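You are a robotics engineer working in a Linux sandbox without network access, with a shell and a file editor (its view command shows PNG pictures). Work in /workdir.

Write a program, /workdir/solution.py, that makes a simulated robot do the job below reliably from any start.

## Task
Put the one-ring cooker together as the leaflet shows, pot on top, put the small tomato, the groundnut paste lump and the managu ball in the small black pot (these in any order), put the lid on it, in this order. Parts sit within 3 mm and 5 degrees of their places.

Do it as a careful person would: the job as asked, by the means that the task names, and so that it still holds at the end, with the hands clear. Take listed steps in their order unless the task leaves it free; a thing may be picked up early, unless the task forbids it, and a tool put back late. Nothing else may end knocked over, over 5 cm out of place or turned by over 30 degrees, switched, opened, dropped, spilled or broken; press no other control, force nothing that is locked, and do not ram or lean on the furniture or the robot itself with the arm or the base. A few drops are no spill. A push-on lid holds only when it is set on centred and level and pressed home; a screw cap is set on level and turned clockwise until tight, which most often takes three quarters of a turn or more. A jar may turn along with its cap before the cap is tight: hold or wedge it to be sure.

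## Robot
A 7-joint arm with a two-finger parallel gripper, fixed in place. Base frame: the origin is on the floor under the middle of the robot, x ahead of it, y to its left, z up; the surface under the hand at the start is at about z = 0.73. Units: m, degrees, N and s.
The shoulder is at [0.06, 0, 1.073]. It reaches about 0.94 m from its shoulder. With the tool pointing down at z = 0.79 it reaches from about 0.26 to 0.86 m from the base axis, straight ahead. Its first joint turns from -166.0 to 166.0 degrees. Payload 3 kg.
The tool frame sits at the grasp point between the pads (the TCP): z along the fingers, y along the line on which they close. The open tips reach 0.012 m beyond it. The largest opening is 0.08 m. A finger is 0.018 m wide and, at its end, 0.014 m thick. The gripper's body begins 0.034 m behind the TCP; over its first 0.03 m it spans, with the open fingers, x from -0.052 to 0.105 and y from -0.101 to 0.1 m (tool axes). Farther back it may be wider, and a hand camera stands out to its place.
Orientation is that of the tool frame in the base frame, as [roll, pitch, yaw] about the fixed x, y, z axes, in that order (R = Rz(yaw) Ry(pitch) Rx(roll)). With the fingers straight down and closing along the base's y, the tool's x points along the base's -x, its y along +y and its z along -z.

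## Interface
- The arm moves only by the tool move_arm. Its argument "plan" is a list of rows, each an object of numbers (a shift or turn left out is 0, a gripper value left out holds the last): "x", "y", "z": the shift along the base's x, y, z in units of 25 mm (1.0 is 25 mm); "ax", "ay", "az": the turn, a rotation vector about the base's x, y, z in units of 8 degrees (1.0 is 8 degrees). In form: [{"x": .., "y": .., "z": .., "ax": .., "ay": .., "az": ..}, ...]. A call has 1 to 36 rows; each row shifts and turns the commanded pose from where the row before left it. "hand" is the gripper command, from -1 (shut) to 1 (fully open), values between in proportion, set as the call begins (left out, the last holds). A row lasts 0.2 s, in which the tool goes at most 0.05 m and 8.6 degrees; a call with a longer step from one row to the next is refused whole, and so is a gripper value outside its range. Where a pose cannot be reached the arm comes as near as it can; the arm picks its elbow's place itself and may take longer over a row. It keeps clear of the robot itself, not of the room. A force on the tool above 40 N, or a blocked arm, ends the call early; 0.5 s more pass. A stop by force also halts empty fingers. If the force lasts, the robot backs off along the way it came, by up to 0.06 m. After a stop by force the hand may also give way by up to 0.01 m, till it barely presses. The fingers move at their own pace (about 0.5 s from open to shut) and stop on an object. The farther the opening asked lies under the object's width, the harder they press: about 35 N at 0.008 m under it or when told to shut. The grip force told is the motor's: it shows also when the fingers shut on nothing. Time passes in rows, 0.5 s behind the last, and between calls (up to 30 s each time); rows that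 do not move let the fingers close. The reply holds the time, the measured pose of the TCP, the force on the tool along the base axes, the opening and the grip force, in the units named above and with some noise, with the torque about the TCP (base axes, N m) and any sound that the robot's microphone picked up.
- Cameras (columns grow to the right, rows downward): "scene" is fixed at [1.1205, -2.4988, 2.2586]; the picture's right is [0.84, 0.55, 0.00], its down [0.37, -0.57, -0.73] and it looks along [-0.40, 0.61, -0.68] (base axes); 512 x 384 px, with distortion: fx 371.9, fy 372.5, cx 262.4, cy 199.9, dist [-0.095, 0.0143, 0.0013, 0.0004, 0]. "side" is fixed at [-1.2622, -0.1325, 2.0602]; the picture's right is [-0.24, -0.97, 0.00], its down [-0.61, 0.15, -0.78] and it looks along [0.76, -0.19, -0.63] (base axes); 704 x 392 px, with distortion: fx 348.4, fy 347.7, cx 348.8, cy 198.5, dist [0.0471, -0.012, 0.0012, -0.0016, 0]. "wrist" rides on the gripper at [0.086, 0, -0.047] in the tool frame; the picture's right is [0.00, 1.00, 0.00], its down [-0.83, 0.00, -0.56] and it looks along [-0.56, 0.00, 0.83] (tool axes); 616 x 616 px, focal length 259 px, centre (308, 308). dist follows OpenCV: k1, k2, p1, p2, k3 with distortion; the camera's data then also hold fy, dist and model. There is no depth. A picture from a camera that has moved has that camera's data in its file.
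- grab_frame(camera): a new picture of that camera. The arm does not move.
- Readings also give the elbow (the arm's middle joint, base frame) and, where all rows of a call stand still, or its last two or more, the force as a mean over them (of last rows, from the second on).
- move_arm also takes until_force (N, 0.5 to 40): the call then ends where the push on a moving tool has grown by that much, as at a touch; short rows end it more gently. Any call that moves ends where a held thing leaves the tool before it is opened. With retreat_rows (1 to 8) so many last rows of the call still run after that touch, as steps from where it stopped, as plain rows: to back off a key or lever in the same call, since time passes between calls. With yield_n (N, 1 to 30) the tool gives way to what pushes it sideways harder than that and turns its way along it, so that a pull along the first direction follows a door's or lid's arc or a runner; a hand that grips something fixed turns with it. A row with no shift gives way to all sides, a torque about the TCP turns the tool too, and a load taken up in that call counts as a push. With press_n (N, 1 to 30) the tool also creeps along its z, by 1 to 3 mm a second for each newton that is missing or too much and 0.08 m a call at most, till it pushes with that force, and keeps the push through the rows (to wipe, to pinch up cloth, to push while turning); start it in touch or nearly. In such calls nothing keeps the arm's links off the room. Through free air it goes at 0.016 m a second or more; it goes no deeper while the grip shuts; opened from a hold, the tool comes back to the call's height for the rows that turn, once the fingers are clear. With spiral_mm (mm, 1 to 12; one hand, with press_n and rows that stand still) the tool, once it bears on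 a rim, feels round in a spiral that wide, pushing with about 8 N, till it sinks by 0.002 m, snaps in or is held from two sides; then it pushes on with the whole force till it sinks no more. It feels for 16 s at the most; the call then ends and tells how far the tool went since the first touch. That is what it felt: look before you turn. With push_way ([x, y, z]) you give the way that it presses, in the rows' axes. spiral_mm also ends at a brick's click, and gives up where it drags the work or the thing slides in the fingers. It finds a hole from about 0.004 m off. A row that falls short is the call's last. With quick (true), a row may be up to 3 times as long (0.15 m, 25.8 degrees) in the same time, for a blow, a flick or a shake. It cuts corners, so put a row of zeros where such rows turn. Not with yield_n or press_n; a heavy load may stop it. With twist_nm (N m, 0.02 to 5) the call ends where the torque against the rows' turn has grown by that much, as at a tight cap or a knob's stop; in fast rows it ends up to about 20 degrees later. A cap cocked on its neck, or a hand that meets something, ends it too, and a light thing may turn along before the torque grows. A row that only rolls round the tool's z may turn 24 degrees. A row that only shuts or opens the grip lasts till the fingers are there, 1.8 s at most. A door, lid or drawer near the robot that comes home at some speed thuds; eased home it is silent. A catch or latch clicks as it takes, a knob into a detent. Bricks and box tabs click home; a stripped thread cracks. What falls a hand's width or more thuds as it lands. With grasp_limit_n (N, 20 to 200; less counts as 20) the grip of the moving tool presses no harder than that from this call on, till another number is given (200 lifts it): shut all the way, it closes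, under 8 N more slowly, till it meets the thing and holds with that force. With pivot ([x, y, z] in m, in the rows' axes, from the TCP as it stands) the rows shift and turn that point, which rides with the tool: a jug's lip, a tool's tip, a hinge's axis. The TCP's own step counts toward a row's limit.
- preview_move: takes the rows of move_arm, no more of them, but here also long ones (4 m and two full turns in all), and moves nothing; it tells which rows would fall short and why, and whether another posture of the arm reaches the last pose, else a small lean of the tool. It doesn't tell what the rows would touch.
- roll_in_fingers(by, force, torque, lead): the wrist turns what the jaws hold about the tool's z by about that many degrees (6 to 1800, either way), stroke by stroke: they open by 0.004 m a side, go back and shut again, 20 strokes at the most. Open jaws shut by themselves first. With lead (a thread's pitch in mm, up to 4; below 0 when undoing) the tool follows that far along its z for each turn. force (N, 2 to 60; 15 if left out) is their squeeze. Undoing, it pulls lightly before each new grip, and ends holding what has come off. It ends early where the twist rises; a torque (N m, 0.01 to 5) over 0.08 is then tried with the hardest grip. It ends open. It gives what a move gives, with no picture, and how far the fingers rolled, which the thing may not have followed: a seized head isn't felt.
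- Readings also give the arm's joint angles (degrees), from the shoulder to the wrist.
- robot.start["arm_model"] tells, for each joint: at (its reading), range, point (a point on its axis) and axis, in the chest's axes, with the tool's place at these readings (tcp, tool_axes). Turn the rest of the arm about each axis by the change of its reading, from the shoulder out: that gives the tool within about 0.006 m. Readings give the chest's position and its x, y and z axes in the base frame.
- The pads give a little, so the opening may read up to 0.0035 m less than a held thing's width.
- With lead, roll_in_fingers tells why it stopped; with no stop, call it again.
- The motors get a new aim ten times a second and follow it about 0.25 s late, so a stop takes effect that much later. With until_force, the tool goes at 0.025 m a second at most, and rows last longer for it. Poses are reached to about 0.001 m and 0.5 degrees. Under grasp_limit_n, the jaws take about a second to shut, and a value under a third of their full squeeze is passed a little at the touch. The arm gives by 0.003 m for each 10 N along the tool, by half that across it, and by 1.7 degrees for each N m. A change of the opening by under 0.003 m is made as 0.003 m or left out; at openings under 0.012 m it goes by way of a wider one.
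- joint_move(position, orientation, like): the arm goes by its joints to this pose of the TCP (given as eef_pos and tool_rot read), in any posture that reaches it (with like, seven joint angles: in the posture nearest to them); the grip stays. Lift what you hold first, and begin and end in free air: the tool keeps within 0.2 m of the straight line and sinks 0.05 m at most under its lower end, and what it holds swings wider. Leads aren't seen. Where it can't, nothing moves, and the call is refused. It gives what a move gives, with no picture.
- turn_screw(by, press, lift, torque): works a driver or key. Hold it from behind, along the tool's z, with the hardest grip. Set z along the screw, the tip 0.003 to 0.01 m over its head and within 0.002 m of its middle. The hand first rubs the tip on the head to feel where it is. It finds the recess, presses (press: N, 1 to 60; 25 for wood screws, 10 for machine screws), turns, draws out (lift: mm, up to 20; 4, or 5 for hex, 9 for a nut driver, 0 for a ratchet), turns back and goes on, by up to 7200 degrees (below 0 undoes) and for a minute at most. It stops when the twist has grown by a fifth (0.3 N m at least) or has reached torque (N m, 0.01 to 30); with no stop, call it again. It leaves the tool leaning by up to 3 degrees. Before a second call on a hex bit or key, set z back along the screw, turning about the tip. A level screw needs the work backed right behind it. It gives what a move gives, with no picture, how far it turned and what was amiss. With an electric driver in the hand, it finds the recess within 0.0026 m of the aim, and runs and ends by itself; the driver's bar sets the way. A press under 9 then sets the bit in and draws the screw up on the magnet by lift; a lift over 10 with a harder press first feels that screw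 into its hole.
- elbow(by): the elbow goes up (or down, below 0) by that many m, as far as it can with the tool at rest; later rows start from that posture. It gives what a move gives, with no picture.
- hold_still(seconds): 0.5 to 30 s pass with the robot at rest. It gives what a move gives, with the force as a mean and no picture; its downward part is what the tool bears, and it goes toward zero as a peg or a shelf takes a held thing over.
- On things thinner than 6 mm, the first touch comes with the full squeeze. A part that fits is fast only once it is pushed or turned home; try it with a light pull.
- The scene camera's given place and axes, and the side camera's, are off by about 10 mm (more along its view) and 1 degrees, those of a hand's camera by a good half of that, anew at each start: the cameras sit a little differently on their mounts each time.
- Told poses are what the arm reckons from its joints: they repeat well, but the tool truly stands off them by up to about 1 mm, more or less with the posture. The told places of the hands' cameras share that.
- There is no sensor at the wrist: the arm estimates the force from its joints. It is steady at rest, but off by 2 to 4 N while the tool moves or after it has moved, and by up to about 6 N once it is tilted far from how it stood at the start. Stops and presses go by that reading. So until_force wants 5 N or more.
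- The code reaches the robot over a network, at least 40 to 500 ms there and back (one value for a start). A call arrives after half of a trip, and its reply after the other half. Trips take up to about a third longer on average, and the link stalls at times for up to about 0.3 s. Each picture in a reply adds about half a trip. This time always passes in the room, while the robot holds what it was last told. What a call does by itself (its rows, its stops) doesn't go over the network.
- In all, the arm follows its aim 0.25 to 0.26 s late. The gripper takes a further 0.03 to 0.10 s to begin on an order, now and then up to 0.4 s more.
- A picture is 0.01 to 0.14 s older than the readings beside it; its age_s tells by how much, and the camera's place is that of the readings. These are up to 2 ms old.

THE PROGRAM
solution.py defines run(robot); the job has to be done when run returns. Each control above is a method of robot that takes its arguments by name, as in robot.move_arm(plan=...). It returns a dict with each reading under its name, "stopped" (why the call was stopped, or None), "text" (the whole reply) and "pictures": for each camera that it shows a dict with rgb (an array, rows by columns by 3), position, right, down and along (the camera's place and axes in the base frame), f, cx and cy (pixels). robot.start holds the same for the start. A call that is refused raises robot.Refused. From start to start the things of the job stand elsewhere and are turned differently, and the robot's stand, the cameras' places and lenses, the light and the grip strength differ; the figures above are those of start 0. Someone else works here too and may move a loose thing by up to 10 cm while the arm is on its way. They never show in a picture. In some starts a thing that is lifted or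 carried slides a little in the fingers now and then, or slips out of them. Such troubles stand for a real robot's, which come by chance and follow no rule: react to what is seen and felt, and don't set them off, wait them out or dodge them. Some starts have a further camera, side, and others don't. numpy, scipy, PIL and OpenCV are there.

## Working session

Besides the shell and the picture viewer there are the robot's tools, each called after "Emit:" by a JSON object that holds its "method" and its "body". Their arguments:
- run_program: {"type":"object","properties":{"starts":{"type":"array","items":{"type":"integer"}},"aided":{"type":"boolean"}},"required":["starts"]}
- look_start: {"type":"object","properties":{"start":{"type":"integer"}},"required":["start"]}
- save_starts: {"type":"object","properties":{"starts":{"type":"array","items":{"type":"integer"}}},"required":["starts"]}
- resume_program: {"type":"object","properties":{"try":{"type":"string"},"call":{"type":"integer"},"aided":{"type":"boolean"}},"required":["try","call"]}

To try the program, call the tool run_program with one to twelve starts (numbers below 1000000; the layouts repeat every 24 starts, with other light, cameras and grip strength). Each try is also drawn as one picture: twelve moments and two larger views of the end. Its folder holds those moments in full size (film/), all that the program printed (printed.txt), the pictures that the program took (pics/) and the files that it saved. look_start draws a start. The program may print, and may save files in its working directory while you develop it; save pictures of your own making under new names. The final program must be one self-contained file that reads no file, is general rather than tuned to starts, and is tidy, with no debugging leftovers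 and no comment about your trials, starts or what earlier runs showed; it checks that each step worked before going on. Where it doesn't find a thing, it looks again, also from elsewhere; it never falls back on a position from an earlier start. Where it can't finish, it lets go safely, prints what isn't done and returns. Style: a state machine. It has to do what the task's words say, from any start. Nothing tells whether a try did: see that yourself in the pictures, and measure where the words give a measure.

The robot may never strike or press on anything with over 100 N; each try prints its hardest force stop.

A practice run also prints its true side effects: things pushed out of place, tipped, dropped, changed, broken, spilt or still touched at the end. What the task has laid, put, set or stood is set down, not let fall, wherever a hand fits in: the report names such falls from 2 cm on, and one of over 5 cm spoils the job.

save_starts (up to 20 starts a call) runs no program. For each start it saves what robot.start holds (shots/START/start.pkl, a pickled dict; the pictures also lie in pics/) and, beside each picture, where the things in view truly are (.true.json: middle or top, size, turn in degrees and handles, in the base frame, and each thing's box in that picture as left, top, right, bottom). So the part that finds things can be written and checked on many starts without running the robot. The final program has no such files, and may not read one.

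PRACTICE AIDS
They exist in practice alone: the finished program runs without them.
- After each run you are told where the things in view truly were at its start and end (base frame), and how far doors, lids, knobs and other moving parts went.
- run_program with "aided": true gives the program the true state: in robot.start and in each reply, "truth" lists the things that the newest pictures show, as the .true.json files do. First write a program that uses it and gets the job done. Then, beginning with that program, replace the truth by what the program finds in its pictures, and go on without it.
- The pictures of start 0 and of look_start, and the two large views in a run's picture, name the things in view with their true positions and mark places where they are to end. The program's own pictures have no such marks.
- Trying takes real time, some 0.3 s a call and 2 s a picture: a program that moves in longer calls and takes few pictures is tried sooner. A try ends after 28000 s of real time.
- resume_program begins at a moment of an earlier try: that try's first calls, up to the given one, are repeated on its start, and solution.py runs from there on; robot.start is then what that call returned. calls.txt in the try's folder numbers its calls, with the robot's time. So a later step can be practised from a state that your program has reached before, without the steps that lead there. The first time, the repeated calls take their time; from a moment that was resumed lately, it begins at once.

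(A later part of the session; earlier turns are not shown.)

```bash
cd /workdir; ls; wc -l src/*.py; cat src/f_job.py
```

```text
dev
mont.py
pics
runs
shots
show.py
solution.py
src
src_v4
src_v5
src_v6
src_v7
src_v8
src_v9
start0
v
  128 src/a_geometry.py
  141 src/b_models.py
  348 src/c_vision.py
  347 src/d_plan.py
  105 src/e_arm.py
  603 src/f_job.py
 1672 total

# ------------------------------------------------------------------ the job

class State(Enum):
    FIND_COOKER = auto()
    SURVEY = auto()
    CHOOSE = auto()
    SEARCH = auto()
    APPROACH = auto()
    INSPECT = auto()
    NUDGE = auto()
    GRASP = auto()
    CARRY = auto()
    LINE_UP = auto()
    SET_DOWN = auto()
    TURN_OVER = auto()
    VERIFY = auto()
    RECOVER = auto()
    LOSS = auto()
    FINISH = auto()
    END = auto()


HIGH = TABLE + 0.39
HOVER = 0.05
BARE = ('table', 'leaf')
TIGHT = 5.0
JAW_STEP = 0.00094
VISITS = {State.FIND_COOKER: 2, State.SEARCH: 8, State.APPROACH: 16, State.NUDGE: 4, State.CARRY: 12, State.VERIFY: 5}


class Job:
    """The state machine. Each state is a method of the same name that returns the next state."""

    def __init__(self, robot):
        self.arm, self.lens = Arm(robot), Lens()
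        self.ways = ways_to_hold()
        self.poses, self.clutter = {}, None
        self.done, self.visits = [], Counter()
        self.kind = None    # the thing being worked on
        self.way = None     # how it is to be held
        self.grip = None    # its pose in the tool frame while it is held
        self.origin = None  # the hand's pose where it was taken
        self.goal = None    # the hand's pose where it is to be let go
        self.failed = []    # poses of the hand that the arm did not get to

    def run(self):
        state = State.FIND_COOKER
        while state is not State.END:
            self.visits[state, self.kind] += 1
            if self.visits[state, self.kind] > VISITS.get(state, np.inf):
                state = State.FINISH
            try:
                state = getattr(self, state.name.lower())()
            except self.arm.robot.Refused as refusal:
                print(f'Refused: {refusal}')
                state = State.END if state is State.FINISH else State.FINISH
        missing = [kind.name for kind in JOB if kind not in self.done]
        print('Not in place: ' + ', '.join(missing) if missing else 'The cooker is built, the pot is filled and covered.')

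    # -------------------------------------------------------------- states

    def find_cooker(self):
        self.arm.go(self.arm.tool.raised(max(0, HIGH - self.arm.tool.p[2])), hand=1.0)
        views = []
        for heading in (np.clip(azimuth(self.arm.tool.p), -60, 60), 0, -45, -80, 45, 80):
            if not self.arm.go(hand_pose(polar(heading, 0.45, HIGH), heading)):
                break
            views.append(self.arm.picture(self.lens))
            self.lens.table = table_colour(views)
            if self.lens.table is None:
                continue
            for likeness, pose in spot(views[-1:], COOKER, polar(heading, 0.6, TABLE), 0.5, TABLE, BARE):
                facing_away = level(pose.p, azimuth(pose.p) + wrap(pose.yaw - azimuth(pose.p), 90))
                poses = fit(views[-1:], {COOKER: facing_away}, {COOKER: Leeway((0.02, 0.02, 0.01), (1e-3, 1e-3, 5))}, 0.015)
                if likeness > 0.25 and agreement(views[-1:], COOKER, poses)[0] > 0.75:
                    self.poses = {COOKER: level([*poses[COOKER].p[:2], TABLE], poses[COOKER].yaw)}
                    return State.SURVEY
        return State.FIND_COOKER

    def survey(self):
        """Looks over the table, calibrates the camera on the cooker and finds everything else."""
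        views = self.overview()
        cooker = self.poses[COOKER].p
        for spin in (100, -80):
            if self.arm.go(looking_at(cooker + DECK * UP, 0.25, azimuth(cooker) + spin)):
                views.append(self.arm.picture(self.lens))
        if len(views) < 5:
            return State.FINISH
        self.lens.table = table_colour(views)
        self.poses = fit(views, self.poses, {COOKER: resting(COOKER)}, 0.015, calibrate=True)
        if agreement(views, COOKER, self.poses)[0] < 0.7:
            self.lens.mount = Pose(np.zeros(3))
            return State.FIND_COOKER
        self.lens.calibrated = True
        for view in views:
            view.mask_hand()
        for kind in JOB:
            self.locate(views[:6], kind, self.workplace(), 0.55, anywhere=False)
        rigid = {kind: resting(kind) for kind in self.poses if kind not in FOODS}
        self.poses = fit(views, self.poses, rigid, 0.002, calibrate=True)
        self.clutter = Clutter(self.workplace())
        for view in views:
            self.clutter.carve(view, self.poses)
        self.clutter.forget(self.poses)
        self.clutter.lean_leaflet(self.poses[COOKER])
        return State.CHOOSE

    def choose(self):
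        self.kind, self.failed = next((kind for kind in JOB if kind not in self.done), None), []
        if self.kind is None:
            return State.FINISH
        return State.APPROACH if self.kind in self.poses else State.SEARCH

    def search(self):
        """Looks for the thing round the place where it was last, in the pot, and then all over the table."""
        last = self.poses.pop(self.kind, None)
        if last is not None:
            ground = np.array([*last.p[:2], TABLE + 0.03])
            if self.locate_either_side(self.look_round(ground, 0.33, 3), ground, 0.25):
                return State.APPROACH
        if self.kind in FOODS and POT in self.done and self.locate(self.look_into_pot(), self.kind, self.poses[POT].p, 0.06):
            return State.APPROACH
        self.arm.go(self.arm.tool.raised(max(0, HIGH - self.arm.tool.p[2])))
        return State.APPROACH if self.locate_either_side(self.overview(), self.workplace(), 0.6) else State.SEARCH

    def approach(self):
        """Comes down over the thing in two steps, and looks each time whether it is still there."""
        if self.kind in FOODS and in_pot(self.poses[self.kind], self.poses[POT]):
            return State.VERIFY
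        self.way = self.plan()
        if (self.way is None or self.way.drag is not None) and not self.visits[State.INSPECT, self.kind]:
            return State.INSPECT
        if self.way is None:
            return State.SEARCH
        for height in (0.10, 0.04):
            before = self.poses[self.kind]
            above = (before @ self.way.hand).raised(height)
            if not self.travel(above, hand=grip_command(self.way.opening)):
                self.failed.append(above)
                return State.RECOVER
            if not self.track([self.look()], self.kind):
                return State.SEARCH
            if gap(before.p, self.poses[self.kind].p) > 0.005 or before.angle_to(self.poses[self.kind]) > 6:
                return State.APPROACH
        if not self.has_room(self.poses[self.kind] @ self.way.hand):
            self.failed.append(above)
            return State.APPROACH
        return State.GRASP if self.way.drag is None else State.NUDGE

    def inspect(self):
        """Looks at a tight corner from the left and the right, to learn better what room there is."""
        point = self.poses[self.kind].p
        radius = min(gap(point, SHOULDER), 0.76)
        for side in (1, -1):
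            heading = azimuth(point) + side * np.degrees(0.2 / radius)
            if self.travel(hand_pose(polar(heading, radius, HIGH - 0.06), heading - 80 * side)):
                self.look()
        return State.APPROACH

    def nudge(self):
        """Draws a thing out of a tight corner with the shut fingertips on its top."""
        pose = self.poses[self.kind]
        hand = pose @ self.way.hand
        if not self.touch_down(hand, 0.01):
            self.failed.append(hand)
            return State.RECOVER
        start = self.arm.tool
        self.arm.drag(self.way.drag, 7)
        self.poses[self.kind] = pose.moved((self.arm.tool.p - start.p) * [1, 1, 0])
        self.arm.go(self.arm.tool.raised(0.05), pace=0.015)
        return State.APPROACH

    def grasp(self):
        hand = self.poses[self.kind] @ self.way.hand
        if not (self.straddle(hand) and (self.take_gently(hand) if self.kind in FOODS else self.take_firmly())):
            self.failed.append(hand)
            self.arm.set_opening(self.way.opening)
            return State.RECOVER
        self.grip, self.origin = self.way.grip, hand
        return State.CARRY

    def carry(self):
        if not self.arm.go(self.arm.tool.raised(0.02), pace=0.005):
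            return State.RECOVER
        cost, landing = self.best_landing(self.grip.inverse(), self.terrain(self.kind), self.arm.tool)
        if cost == np.inf:
            return State.FINISH
        if not (self.travel(landing.raised(HOVER), pace=0.025) and self.has_room(landing)):
            self.failed.append(landing)
            return State.RECOVER
        self.goal = landing
        return State.TURN_OVER if self.kind in UPTURNED else State.LINE_UP

    def line_up(self):
        """Measures the held thing and its place by sight, until the one is over the other."""
        kind = self.kind
        for _ in range(3):
            view = self.look()
            if not self.still_held(view):
                return State.LOSS
            there = self.measure([view], (COOKER, POT) if kind in FOODS else SEATS[kind].parents)
            if not there and self.visits[State.LINE_UP, kind] == 1:
                return State.RECOVER
            if kind in FOODS:
                self.goal = self.best_landing(self.grip.inverse(), self.terrain(kind), self.arm.tool)[1]
            else:
                self.goal = seat(kind, self.poses, (view.tool @ self.grip).yaw) @ self.grip.inverse()
            if self.goal and self.arm.near(self.goal.raised(HOVER), 0.005, 2):
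                break
            if not (self.goal and self.travel(self.goal.raised(HOVER), pace=0.01)):
                return State.RECOVER
        return State.SET_DOWN

    def set_down(self):
        """Lowers the held thing until it is in its place, and lets go."""
        if not (self.lower_food() if self.kind in FOODS else self.lower_part()):
            return State.RECOVER
        self.poses[self.kind], self.grip = self.arm.tool @ self.grip, None
        self.arm.set_opening(max(self.arm.opening + 0.007, release_opening(self.kind)))
        self.arm.go(self.arm.tool.raised(0.03), pace=0.005)
        self.arm.go(self.arm.tool.raised(0.06))
        return State.VERIFY

    def turn_over(self):
        """Puts an upturned disc down; on its rim it is rolled past upright, so that it topples the right way up."""
        if not self.touch_down(self.goal, 0.012):
            self.failed.append(self.goal)
            return State.RECOVER
        disc, ahead = self.arm.tool @ self.grip, across(self.arm.tool.R[:, 0], UP)
        if disc.tilt > 45:
            self.arm.drag((0.016 + 0.0285 * disc.R[2, 2]) * ahead, 15)
        self.poses[self.kind], self.grip = disc, None
        self.arm.set_opening(release_opening(self.kind))
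        self.arm.go(self.arm.tool.raised(0.08), pace=0.01)
        return State.SEARCH

    def verify(self):
        """Measures where the thing has come to rest; what is not in its place is taken again."""
        kind = self.kind
        if kind in FOODS:
            views = self.look_into_pot()
            self.measure(views, (COOKER, POT))
            for each in [other for other in FOODS if other in self.done] + [kind]:
                inside = self.locate(views, each, self.poses[POT].p, 0.06) and in_pot(self.poses[each], self.poses[POT])
            if not inside:
                return State.SEARCH
            if not self.seated(POT, 0.0028):
                self.done.remove(POT)
        else:
            views = self.look_round(self.poses[kind].p + kind.height / 2 * UP, 0.13 + kind.radius, 2)
            self.measure(views, SEATS[kind].parents)
            self.poses[kind] = level([*self.poses[kind].p[:2], seat(kind, self.poses, 0).p[2]], self.poses[kind].yaw)
            if not self.track(views, kind):
                return State.SEARCH
            if not self.seated(kind, 0.0018 if self.visits[State.VERIFY, kind] < 3 else 0.0027):
                return State.APPROACH
        self.done.append(kind)
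        return State.CHOOSE

    def recover(self):
        """After a step that failed: backs off, and sees whether the thing is still held and the cooker still there."""
        self.arm.go(self.arm.tool.raised(0.04), pace=0.015)
        if self.grip is None:
            return State.APPROACH
        if not self.still_held(self.look()):
            return State.LOSS
        if self.visits[State.LINE_UP, self.kind]:
            views = self.look_round(self.poses[COOKER].p + DECK * UP, 0.33, 2, pitches=(0,))
            if agreement(views, COOKER, self.poses)[0] < 0.75:
                self.track(views, COOKER)
        return State.CARRY

    def loss(self):
        """The thing has slipped out of the hand, and is sought from there."""
        self.grip, self.failed = None, []
        self.arm.set_opening(0.08)
        return State.SEARCH

    def finish(self):
        """Puts back what is still held and takes the hand clear."""
        if self.grip is not None:
            if self.travel(self.origin.raised(0.02), pace=0.025):
                self.arm.go(self.origin.raised(-0.002), pace=0.001, until_force=5)
            else:
                self.arm.go(self.arm.tool.raised(TABLE - self.arm.tool.p[2]), pace=0.002, until_force=5)
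            self.grip = None
            self.arm.set_opening(release_opening(self.kind))
        self.arm.go(self.arm.tool.raised(max(0, HIGH - 0.07 - self.arm.tool.p[2])))
        heading = azimuth(self.arm.tool.p)
        self.arm.go(hand_pose(polar(heading, 0.45, HIGH), heading + 45))
        return State.END

    # -------------------------------------------------------------- looking

    def workplace(self):
        return self.poses[COOKER]([-0.1, 0, 0])

    def overview(self):
        """Pictures of the table from the robot's side and from above its far part."""
        heading, radius = azimuth(self.poses[COOKER].p), gap(self.poses[COOKER].p, SHOULDER)
        near = [hand_pose(polar(heading + off, 0.45, HIGH), heading + off) for off in (-33, 0, 33)]
        far = [hand_pose(polar(heading + off, min(radius + 0.04, 0.82), HIGH - 0.06), heading + off + 180, 30)
               for off in (23, 0, -23)]
        return [self.arm.picture(self.lens) for pose in near + far if self.arm.go(pose)]

    def look(self):
        """Takes a picture, and notes from it what is free and whether anything has been moved."""
        view = self.arm.picture(self.lens)
        if self.grip is not None:
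            self.poses[self.kind] = self.arm.tool @ self.grip
        for kind in [kind for kind in self.poses if kind not in (COOKER, self.kind, *self.done)]:
            share, tried = agreement([view], kind, self.poses)
            if tried > 50 and share < 0.2:
< truncated lines 340-357 >
...n - other) > 70 for other in spins)]
            if rated:
                _, spin, pose = min(rated, key=lambda option: option[0])
                spins.append(spin)
                if self.travel(pose):
                    views.append(self.look())
        return views or [self.look()]

    def look_into_pot(self):
        return self.look_round(self.poses[POT].p + 0.03 * UP, 0.26, 1, pitches=(30, 22))

    def rests(self, kind, anywhere):
        """What the thing may lie on: (height, colours round it, the thing that bounds the place)."""
        rests = [(TABLE + BOARD, ('white', 'table'), None)] if kind in FOODS else []
        if kind not in FOODS or anywhere:
            rests.append((TABLE, BARE, None))
        if anywhere:
            rests.append((TABLE + DECK, ('brown', 'red', 'black', 'table'), COOKER))
            if kind in FOODS and POT in self.poses:
                rests.append((self.poses[POT].p[2] + POT_FLOOR, tuple(set(PAINTS) - {kind.marks[0][0]}), POT))
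            if kind in SEATS and all(parent in self.poses for parent in SEATS[kind].parents):
                rests.append((seat(kind, self.poses, 0).p[2], ('brown', 'red', 'black', 'table'), COOKER))
        return rests

    def sightings(self, views, kind, near, within, anywhere):
        """Where the thing shows within a distance of a point: [(share of its outline, pose)], the likeliest first."""
        found = []
        for height, ground, holder in self.rests(kind, anywhere) if views else []:
            for likeness, pose in spot(views, kind, near, within, height, ground):
                if likeness < (0.2 if holder is POT else 0.3 if kind in FOODS else 0.1):
                    continue
                if holder and gap(pose.p, self.poses[holder].p) > holder.radius:
                    continue
                for leeway, trust in [(resting(kind), 1)] + [(askew(kind), 0.8)] * (anywhere and len(views) > 1):
                    poses = fit(views, self.poses | {kind: pose}, {kind: leeway}, 0.006)
                    share = agreement(views, kind, poses)[0]
                    if kind in (CROWN, CAP) and has_bore(views, kind, poses[kind]):
                        continue
                    if kind in (CAP, UPTURNED_CAP) and shows_spigot(views, kind, poses[kind]) != (kind in UPTURNED):
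                        continue
                    if share > enough(kind) or holder is POT:  # in the black pot the colour alone tells
                        found.append((share * trust * np.sqrt(likeness), share, poses[kind]))
        return [option[1:] for option in sorted(found, key=lambda option: -option[0])]

    def locate(self, views, kind, near, within, anywhere=True, better_than=0):
        """Finds the thing within a distance of a point. True if it was found."""
        for share, pose in self.sightings(views, kind, near, within, anywhere):
            if share > better_than:
                self.shift(kind, pose)
                if self.clutter:
                    self.clutter.forget({kind: self.poses[kind]})
                return True
        return False

    def locate_either_side(self, views, near, within):
        """Finds the thing being worked on, whichever way up it lies. True if it was found."""
        sides = [kind for kind in (self.kind, OTHER_SIDE.get(self.kind)) if kind]
        for kind in sorted(sides, key=lambda side: side in UPTURNED):
            if self.locate(views, kind, near, within):
                self.kind = kind
                return True
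        return False

    def shift(self, kind, pose):
        """Notes a thing's new pose; what stands on the cooker goes with it."""
        if kind is COOKER:
            pose = level(pose.p, self.poses[COOKER].yaw + wrap(pose.yaw - self.poses[COOKER].yaw, 90))
            for part in self.done:
                self.poses[part] = pose @ self.poses[COOKER].inverse() @ self.poses[part]
        self.poses[kind] = pose

    def track(self, views, kind):
        """Measures a thing that should be about where it was, or else looks close by. True if it was seen."""
        guesses = [(self.poses[kind], resting(kind), 0.006, 0), (self.poses[kind], askew(kind), 0.006, 0.08)]
        share, pose = best_fit(views, self.poses, kind, guesses[:len(views)])
        share *= paint_share(views, kind, pose) > 0.2
        if kind in FOODS and share < 0.7 and paint_share(views, kind, self.poses[kind]) > 0.7:
            return True  # a food that lies askew fits its outline poorly, but its colour shows that it is there
        if share < 0.75 and self.locate(views, kind, self.poses[kind].p, 0.13, len(views) > 1, better_than=share + 0.1):
            return True
        if share > enough(kind):
            self.shift(kind, pose)
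        return share > enough(kind)

    def measure(self, views, kinds):
        """Makes the poses of things that stand still more exact, as far as they show. False if one has gone."""
        there = True
        for kind in kinds:
            leeway = Leeway((0.001, 0.001, 1e-5), (1e-3, 1e-3, 1) if kind.period else NO_TURN)
            poses = fit(views, self.poses, {kind: leeway}, 0.003)
            share, tried = agreement(views, kind, poses)
            if share > enough(kind) and tried > 30:
                old, new = self.poses[kind], poses[kind]
                trust = 0.25 if kind is COOKER and self.done else 1  # only its ring is sharp, and that gets covered
                self.shift(kind, level(old.p + trust * (new.p - old.p), old.yaw + trust * wrap(new.yaw - old.yaw)))
            there &= share > 0.5 or tried < 100
        return there

    def seated(self, kind, tolerance):
        pose = self.poses[kind]
        place = seat(kind, self.poses, pose.yaw)
        twist = abs(wrap(pose.yaw - place.yaw)) if kind.period else 0
        return gap(pose.p, place.p) < tolerance and abs(pose.p[2] - place.p[2]) < 0.0025 and max(pose.tilt, twist) < 3.5

    def still_held(self, view):
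        """Whether the thing is in the hand; if so, its pose there is measured."""
        kind = self.kind
        if kind not in FOODS and self.arm.squeeze < 8:
            self.arm.shut(20)
        if kind not in FOODS and self.arm.opening < 0.5 * HELD_WIDTH[kind]:
            return False
        give = {POT: (2, 0.5, 4), **dict.fromkeys(FOODS, NO_TURN)}.get(kind, (0.3, 0.5, 1))
        steady = Leeway((0.0012, 0.0008, 0.001), give, view.tool)
        slid = Leeway((0.004, 0.001, 0.005), NO_TURN if kind in FOODS else (give[0], 6, 5), view.tool)
        trials = ((0, steady, 0.002, 0), (0, slid, 0.006 + 0.08 * kind.radius, 0.12), (0.01, slid, 0.004, 0.14))
        guesses = [(view.tool @ level([0, 0, out], twist) @ self.grip, *trial)
                   for twist in ((0, -4, 4) if kind is POT else (0,)) for out, *trial in trials]
        share, pose = best_fit([view], self.poses, kind, guesses)
        if kind in FOODS and min(share, 2.5 * paint_share([view], kind, pose)) < 0.5 and self.arm.steady_squeeze() < 0.3:
            return False
        if share > enough(kind) - 0.15:
            self.poses[kind] = by_its_teeth(view, pose) if kind is CROWN else pose
            self.grip = view.tool.inverse() @ self.poses[kind]
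        return True

    # -------------------------------------------------------------- planning and moving

    def terrain(self, without=None):
        return Terrain(self.clutter, {kind: pose for kind, pose in self.poses.items() if kind is not without})

    def shunned(self, tool):
        """A cost for poses like those that the arm did not get to."""
        return 4 * sum(gap(tool.p, other.p) < 0.03 and tool.angle_to(other) < 20 for other in self.failed)

    def best_landing(self, hand, terrain, start):
        spin = course(start)[3]
        rated = [(cost + self.shunned(tool) + 0.004 * abs(course(tool)[3] - spin), tool)
                 for cost, tool in landings(self.kind, hand, self.poses, terrain) if cost < np.inf]
        return min(rated, key=lambda option: option[0], default=(np.inf, None))

    def rated_ways(self, ways, pose, terrain):
        """The ways to bring the hand to a thing with their costs, the best first."""
        tools = [pose @ way.hand for way in ways]
        costs = [way.cost + terrain.cost(tool, way.opening) + self.shunned(tool) for way, tool in zip(ways, tools)]
        return sorted(zip(costs, ways), key=lambda option: option[0])

    def plan(self):
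        """The way to hold the thing that leaves most room, both where it lies and where it is to go."""
        terrain, pose = self.terrain(self.kind), self.poses[self.kind]
        rated = self.rated_ways(self.ways[self.kind], pose, terrain)
        if rated[0][0] > TIGHT and self.kind in (*OTHER_SIDE, LID) and pose.p[2] < TABLE + 0.005:
            way = self.plan_drag(rated[0][0], terrain)
            if way is not None:
                return way
        lowest, best = np.inf, None
        for cost, way in rated[:120 if self.kind in SEATS else 1]:
            if cost >= lowest:
                break
            cost += self.best_landing(way.grip.inverse(), terrain, pose @ way.hand)[0]
            if cost < lowest:
                lowest, best = cost, way
        return best

    def plan_drag(self, present, terrain):
        """A way to draw the thing over free table to where a grasp costs less than at present, or None."""
        kind, pose, middle = self.kind, self.poses[self.kind], self.workplace()
        goals, shares = [], np.linspace(0.2, 1, 5)
        for length, heading in product((0.03, 0.06, 0.09), range(0, 360, 30)):
            drag = length * unit(heading)
            free = all(terrain.shortfall(pose(kind.points) + share * drag)[0] < 0 for share in shares)
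            if free and gap(pose.p + drag, middle) < gap(pose.p, middle) + 0.02:
                goals.append((self.rated_ways(self.ways[kind][1::6], pose.moved(drag), terrain)[0][0] + 15 * length, drag))
        ways = self.rated_ways([*presses(kind)], pose, terrain)[:40]
        options = [(after + max(cost, *(terrain.cost((pose @ way.hand).moved(share * drag), 0) for share in shares)), way, drag)
                   for after, drag in sorted(goals, key=lambda goal: goal[0])[:5] for cost, way in ways]
        cost, way, drag = min(options, key=lambda option: option[0], default=(np.inf, None, None))
        return Grasp(way.hand, 0, cost, drag=drag) if cost < present else None

    def has_room(self, target):
        """Whether the arm, with its elbow as it stands, will keep clear of things at a pose."""
        points = arm_points(target, [swivel(self.arm.tool, self.arm.elbow)])
        return self.terrain(self.kind).shortfall(points)[0] < 0.004

    def load(self):
        """Points under the fingers and what they hold, in the tool frame."""
        held = [] if self.grip is None else [self.grip(underside(self.kind))]
        return np.vstack([finger_points(0.03), finger_points(0.08), *held])

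    def travel(self, target, pace=0.04, **options):
        """Goes to a pose: up, across over everything on the way, and down."""
        start, load = self.arm.tool, self.load()
        if gap(start.p, target.p) < 0.006 and start.angle_to(target) < 7:
            return self.arm.go(target, pace=min(pace, 0.02), **options)
        terrain = self.terrain(None if self.grip is None else self.kind)
        height = max(pose.p[2] + terrain.shortfall(np.vstack([arm_points(pose, range(-60, 61, 30)), pose(load)]))[-1]
                     for pose in between(start, target, np.linspace(0, 1, 40)))
        stops = [pose.raised(max(0, height - pose.p[2])) for pose in (start, target)]
        if not self.arm.go(*stops, pace=pace, **options):
            return False
        self.arm.raise_elbow()
        return height <= target.p[2] or self.arm.go(target, pace=pace)

    def touch_down(self, hand, slack):
        """Lowers the hand till it bears on something. True if that is at most `slack` above the pose."""
        above = hand.raised(0.012)
        if not (self.arm.go(above, pace=0.005, until_force=12) and self.arm.settle(above)):
            return False
        self.arm.go(self.arm.tool.raised(-0.02), pace=0.001, until_force=5)
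        return self.arm.stopped and self.arm.tool.p[2] - hand.p[2] < slack

    def straddle(self, hand):
        """Lowers the open fingers to either side of a thing. True if they got there."""
        return self.arm.go(hand.raised(0.033), hand, pace=0.004, until_force=8) and self.arm.settle(hand)

    def take_firmly(self):
        self.arm.set_opening(HELD_WIDTH[self.kind] + 0.005)
        self.arm.shut(20 if self.kind in UPTURNED else 100)  # a disc has to swivel between the pads as it is turned over
        return abs(self.arm.opening - HELD_WIDTH[self.kind]) < 0.003

    def take_gently(self, hand):
        """Narrows the jaws on a food step by step, each time from a wider opening, until they lift it.

        Jaws that are held up on their way bite too hard, and then the food is let go at once.
        """
        arm = self.arm
        widest, needed, most = FOOD_HOLD[self.kind]
        needed *= 0.85 if self.visits[State.GRASP, self.kind] > 1 else 1
        arm.set_opening(widest)
        width = arm.opening
        for _ in range(14):
            width -= JAW_STEP
            arm.set_opening(width + 7 * JAW_STEP)
            if self.kind is PASTE:
                arm.set_opening(width)
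            else:
                arm.pinch(width)
            if arm.squeeze > most or arm.opening < width - 1.9 * JAW_STEP:
                return False
            if self.kind is PASTE:  # it gives way slowly, and the next step starts from where it has got to
                width = max(arm.opening, width - JAW_STEP)
            if arm.steady_squeeze() > 0.7 * needed:
                arm.go(hand.raised(0.008), pace=0.002)
                if arm.steady_squeeze() > needed:
                    return True
                arm.go(hand, pace=0.002, until_force=8)
        return False

    def lower_part(self):
        """True if the part has come to bear at the height of its seat."""
        slack = 0.0035 if self.visits[State.SET_DOWN, self.kind] < 3 else 0.008
        if self.kind is CAP:  # the fingertips meet the crown just before the cap is home
            slack += 0.002
        return self.touch_down(self.goal, slack) and self.arm.opening > 0.5 * HELD_WIDTH[self.kind]

    def lower_food(self):
        """True if the hand has gone about as deep into the pot as it can."""
        if self.arm.go(self.goal.raised(0.012), pace=0.004, until_force=7):
            self.arm.go(self.goal.raised(-0.0025), pace=0.0015, until_force=5)
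        return self.arm.tool.p[2] - self.goal.p[2] < 0.012


def enough(kind):
    """The share of a thing's outline that has to be seen for it to count as found."""
    return 0.6 if kind in (*OTHER_SIDE, LID) else 0.45


def underside(kind):
    return np.vstack([kind.points, lattice((-1, 1), (-1, 1), 0, 0.25) * kind.radius * 0.7])


def run(robot):
    Job(robot).run()
```

```bash
cd /workdir; sed -n 318,345p src/f_job.py; cat src/e_arm.py
```

```text
    def look_round(self, point, distance, count, pitches=(0, 15, 30)):
        """Pictures of a point from so many different sides."""
        terrain, views, spins = self.terrain(None if self.grip is None else self.kind), [], []
        heading = azimuth(point)
        options = [(spin, looking_at(point - nearer * unit(heading), distance + farther, spin, pitch),
                    30 * (farther + nearer) + 0.02 * abs(pitch - pitches[0]))
                   for spin, pitch, farther, nearer
                   in product(heading + np.arange(-90, 181, 15), pitches, (0, 0.05, 0.1), (0, 0.35 * distance))]
        options = [(spin, pose, cost + terrain.cost(pose.raised(-0.02), 0.08)) for spin, pose, cost in options
                   if stretch(pose) < FULL_STRETCH and terrain.shortfall(pose(self.load()))[-1] < 0]
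        for _ in range(count):
            now = course(self.arm.tool)[3]
            rated = [(cost + 0.005 * abs(spin - now), spin, pose) for spin, pose, cost in options
                     if cost < np.inf and all(abs(spin - other) > 70 for other in spins)]
            if rated:
                _, spin, pose = min(rated, key=lambda option: option[0])
                spins.append(spin)
                if self.travel(pose):
                    views.append(self.look())
        return views or [self.look()]

    def look_into_pot(self):
        return self.look_round(self.poses[POT].p + 0.03 * UP, 0.26, 1, pitches=(30, 22))

    def rests(self, kind, anywhere):
        """What the thing may lie on: (height, colours round it, the thing that bounds the place)."""
        rests = [(TABLE + BOARD, ('white', 'table'), None)] if kind in FOODS else []

# ------------------------------------------------------------------ the arm

class Arm:
    """Moves the robot between poses and keeps its last readings."""

    def __init__(self, robot):
        self.robot, self.bias, self.misfits = robot, np.zeros(3), []
        self.note(robot.start)
        camera = camera_pose(robot.start['pictures']['wrist'])
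        self.mount = Pose(CAMERA, self.tool.R.T @ camera.R)
        self.align(camera)

    def note(self, reply):
        self.told = Pose(np.array(reply['eef_pos']), Rotation.from_euler('xyz', reply['tool_rot'], degrees=True).as_matrix())
        self.tool, self.elbow = Pose(self.told.p + self.bias, self.told.R), np.array(reply['elbow'])
        self.opening, self.squeeze = reply['opening'], reply['finger_force']
        self.stopped = bool(reply['stopped']) or 'leant on' in reply['text']

    def align(self, camera):
        """Fits the camera's place on the hand and the bias of the arm's readings to how the two have disagreed."""
        self.misfits.append(np.c_[self.told.R, np.eye(3, 2), camera.p - self.told(CAMERA)])
        rows, misfit = np.hsplit(np.vstack(self.misfits), [5])
        offsets = np.linalg.solve(rows.T @ rows + 0.03 * np.eye(5), rows.T @ misfit)[:, 0]
        self.mount.p, self.bias = CAMERA + offsets[:3], np.r_[offsets[3:], 0]

    def follow(self, path, **options):
        """Runs through the poses, one to a row, and comes to rest. False if it was stopped."""
        rows = []
        for before, after in zip([self.tool, *path], path):
            rotation = Rotation.from_matrix(after.R @ before.R.T).as_rotvec(degrees=True)
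            values = [*(after.p - before.p) / 0.025, *rotation / 8]
            rows.append(dict(zip(('x', 'y', 'z', 'ax', 'ay', 'az'), map(float, values))))
        rows += [{}, {}]
        for first in range(0, len(rows), 36):
            self.note(self.robot.move_arm(plan=rows[first:first + 36], **options))
            if self.stopped:
                return False
        return True

    def go(self, *targets, pace=0.04, **options):
        """Goes through the targets, at most `pace` metres to a row. True if it arrived."""
        path = []
        for start, end in zip([self.tool, *targets], targets):
            a, b = course(start), course(end)
            length = np.linalg.norm((b - a)[:3] * [np.radians(max(a[1], b[1])), 1, 1])
            turning = abs(b[3] - a[3]) + np.linalg.norm((b - a)[4:])
            steps = np.ones(int(max(length / pace, turning / 7.5)) + 1)
            if len(steps) > 1 and pace > 0.005:
                steps = np.r_[0.5, steps[1:], 0.5]
            path += between(start, end, np.cumsum(steps) / steps.sum())
        return self.follow(path, **options) and self.near(targets[-1], 0.004, 2.5)

    def near(self, target, distance, angle):
        return np.linalg.norm(self.tool.p - target.p) < distance and self.tool.angle_to(target) < angle

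    def settle(self, target):
        """Takes out what is left of the way to a pose; the joints stick, so whole corrections overshoot."""
        for _ in range(4):
            if self.near(target, 0.0007, 0.6) or not self.near(target, 0.01, 5):
                break
            if not self.follow(between(self.tool, target, [0.7])):
                return False
        return self.near(target, 0.002, 1.5)

    def raise_elbow(self):
        """Brings the elbow back to the top of its circle, for which the moves are planned."""
        if abs(swivel(self.tool, self.elbow)) > 12:
            self.note(self.robot.elbow(by=0.2))

    def set_opening(self, width):
        self.note(self.robot.move_arm(plan=[{}] * 3, hand=grip_command(width)))

    def pinch(self, width):
        """Closes to a width by the jaws' least stroke. Less is asked, so that a firm thing does not hold them up."""
        self.set_opening(width + 0.003)
        self.set_opening(self.opening - 0.0022)

    def shut(self, force):
        for _ in range(3):  # a stop by force halts the fingers
            self.note(self.robot.move_arm(plan=[{}] * 8, hand=-1.0, grasp_limit_n=force))
            if not self.stopped:
                break

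    def drag(self, shift, force):
        """Moves sideways while bearing down with a force."""
        press = {'press_n': force, 'push_way': [0, 0, -1]}
        if self.follow([self.tool] * 2, **press):
            self.go(self.tool.moved(shift), pace=0.0025, until_force=20, **press)

    def steady_squeeze(self):
        """The grip force as a mean of several readings."""
        return np.mean([self.squeeze, *(self.robot.hold_still(seconds=0.5)['finger_force'] for _ in range(3))])

    def picture(self, lens):
        picture = self.robot.grab_frame(camera='wrist')['pictures']['wrist']
        if not lens.calibrated:
            self.align(camera_pose(picture))
        self.tool = camera_pose(picture) @ self.mount.inverse()
        return View(picture, self.tool, self.opening, lens)


def grip_command(width):
    return float(np.clip(width / 0.04 - 1, -1, 1))
```

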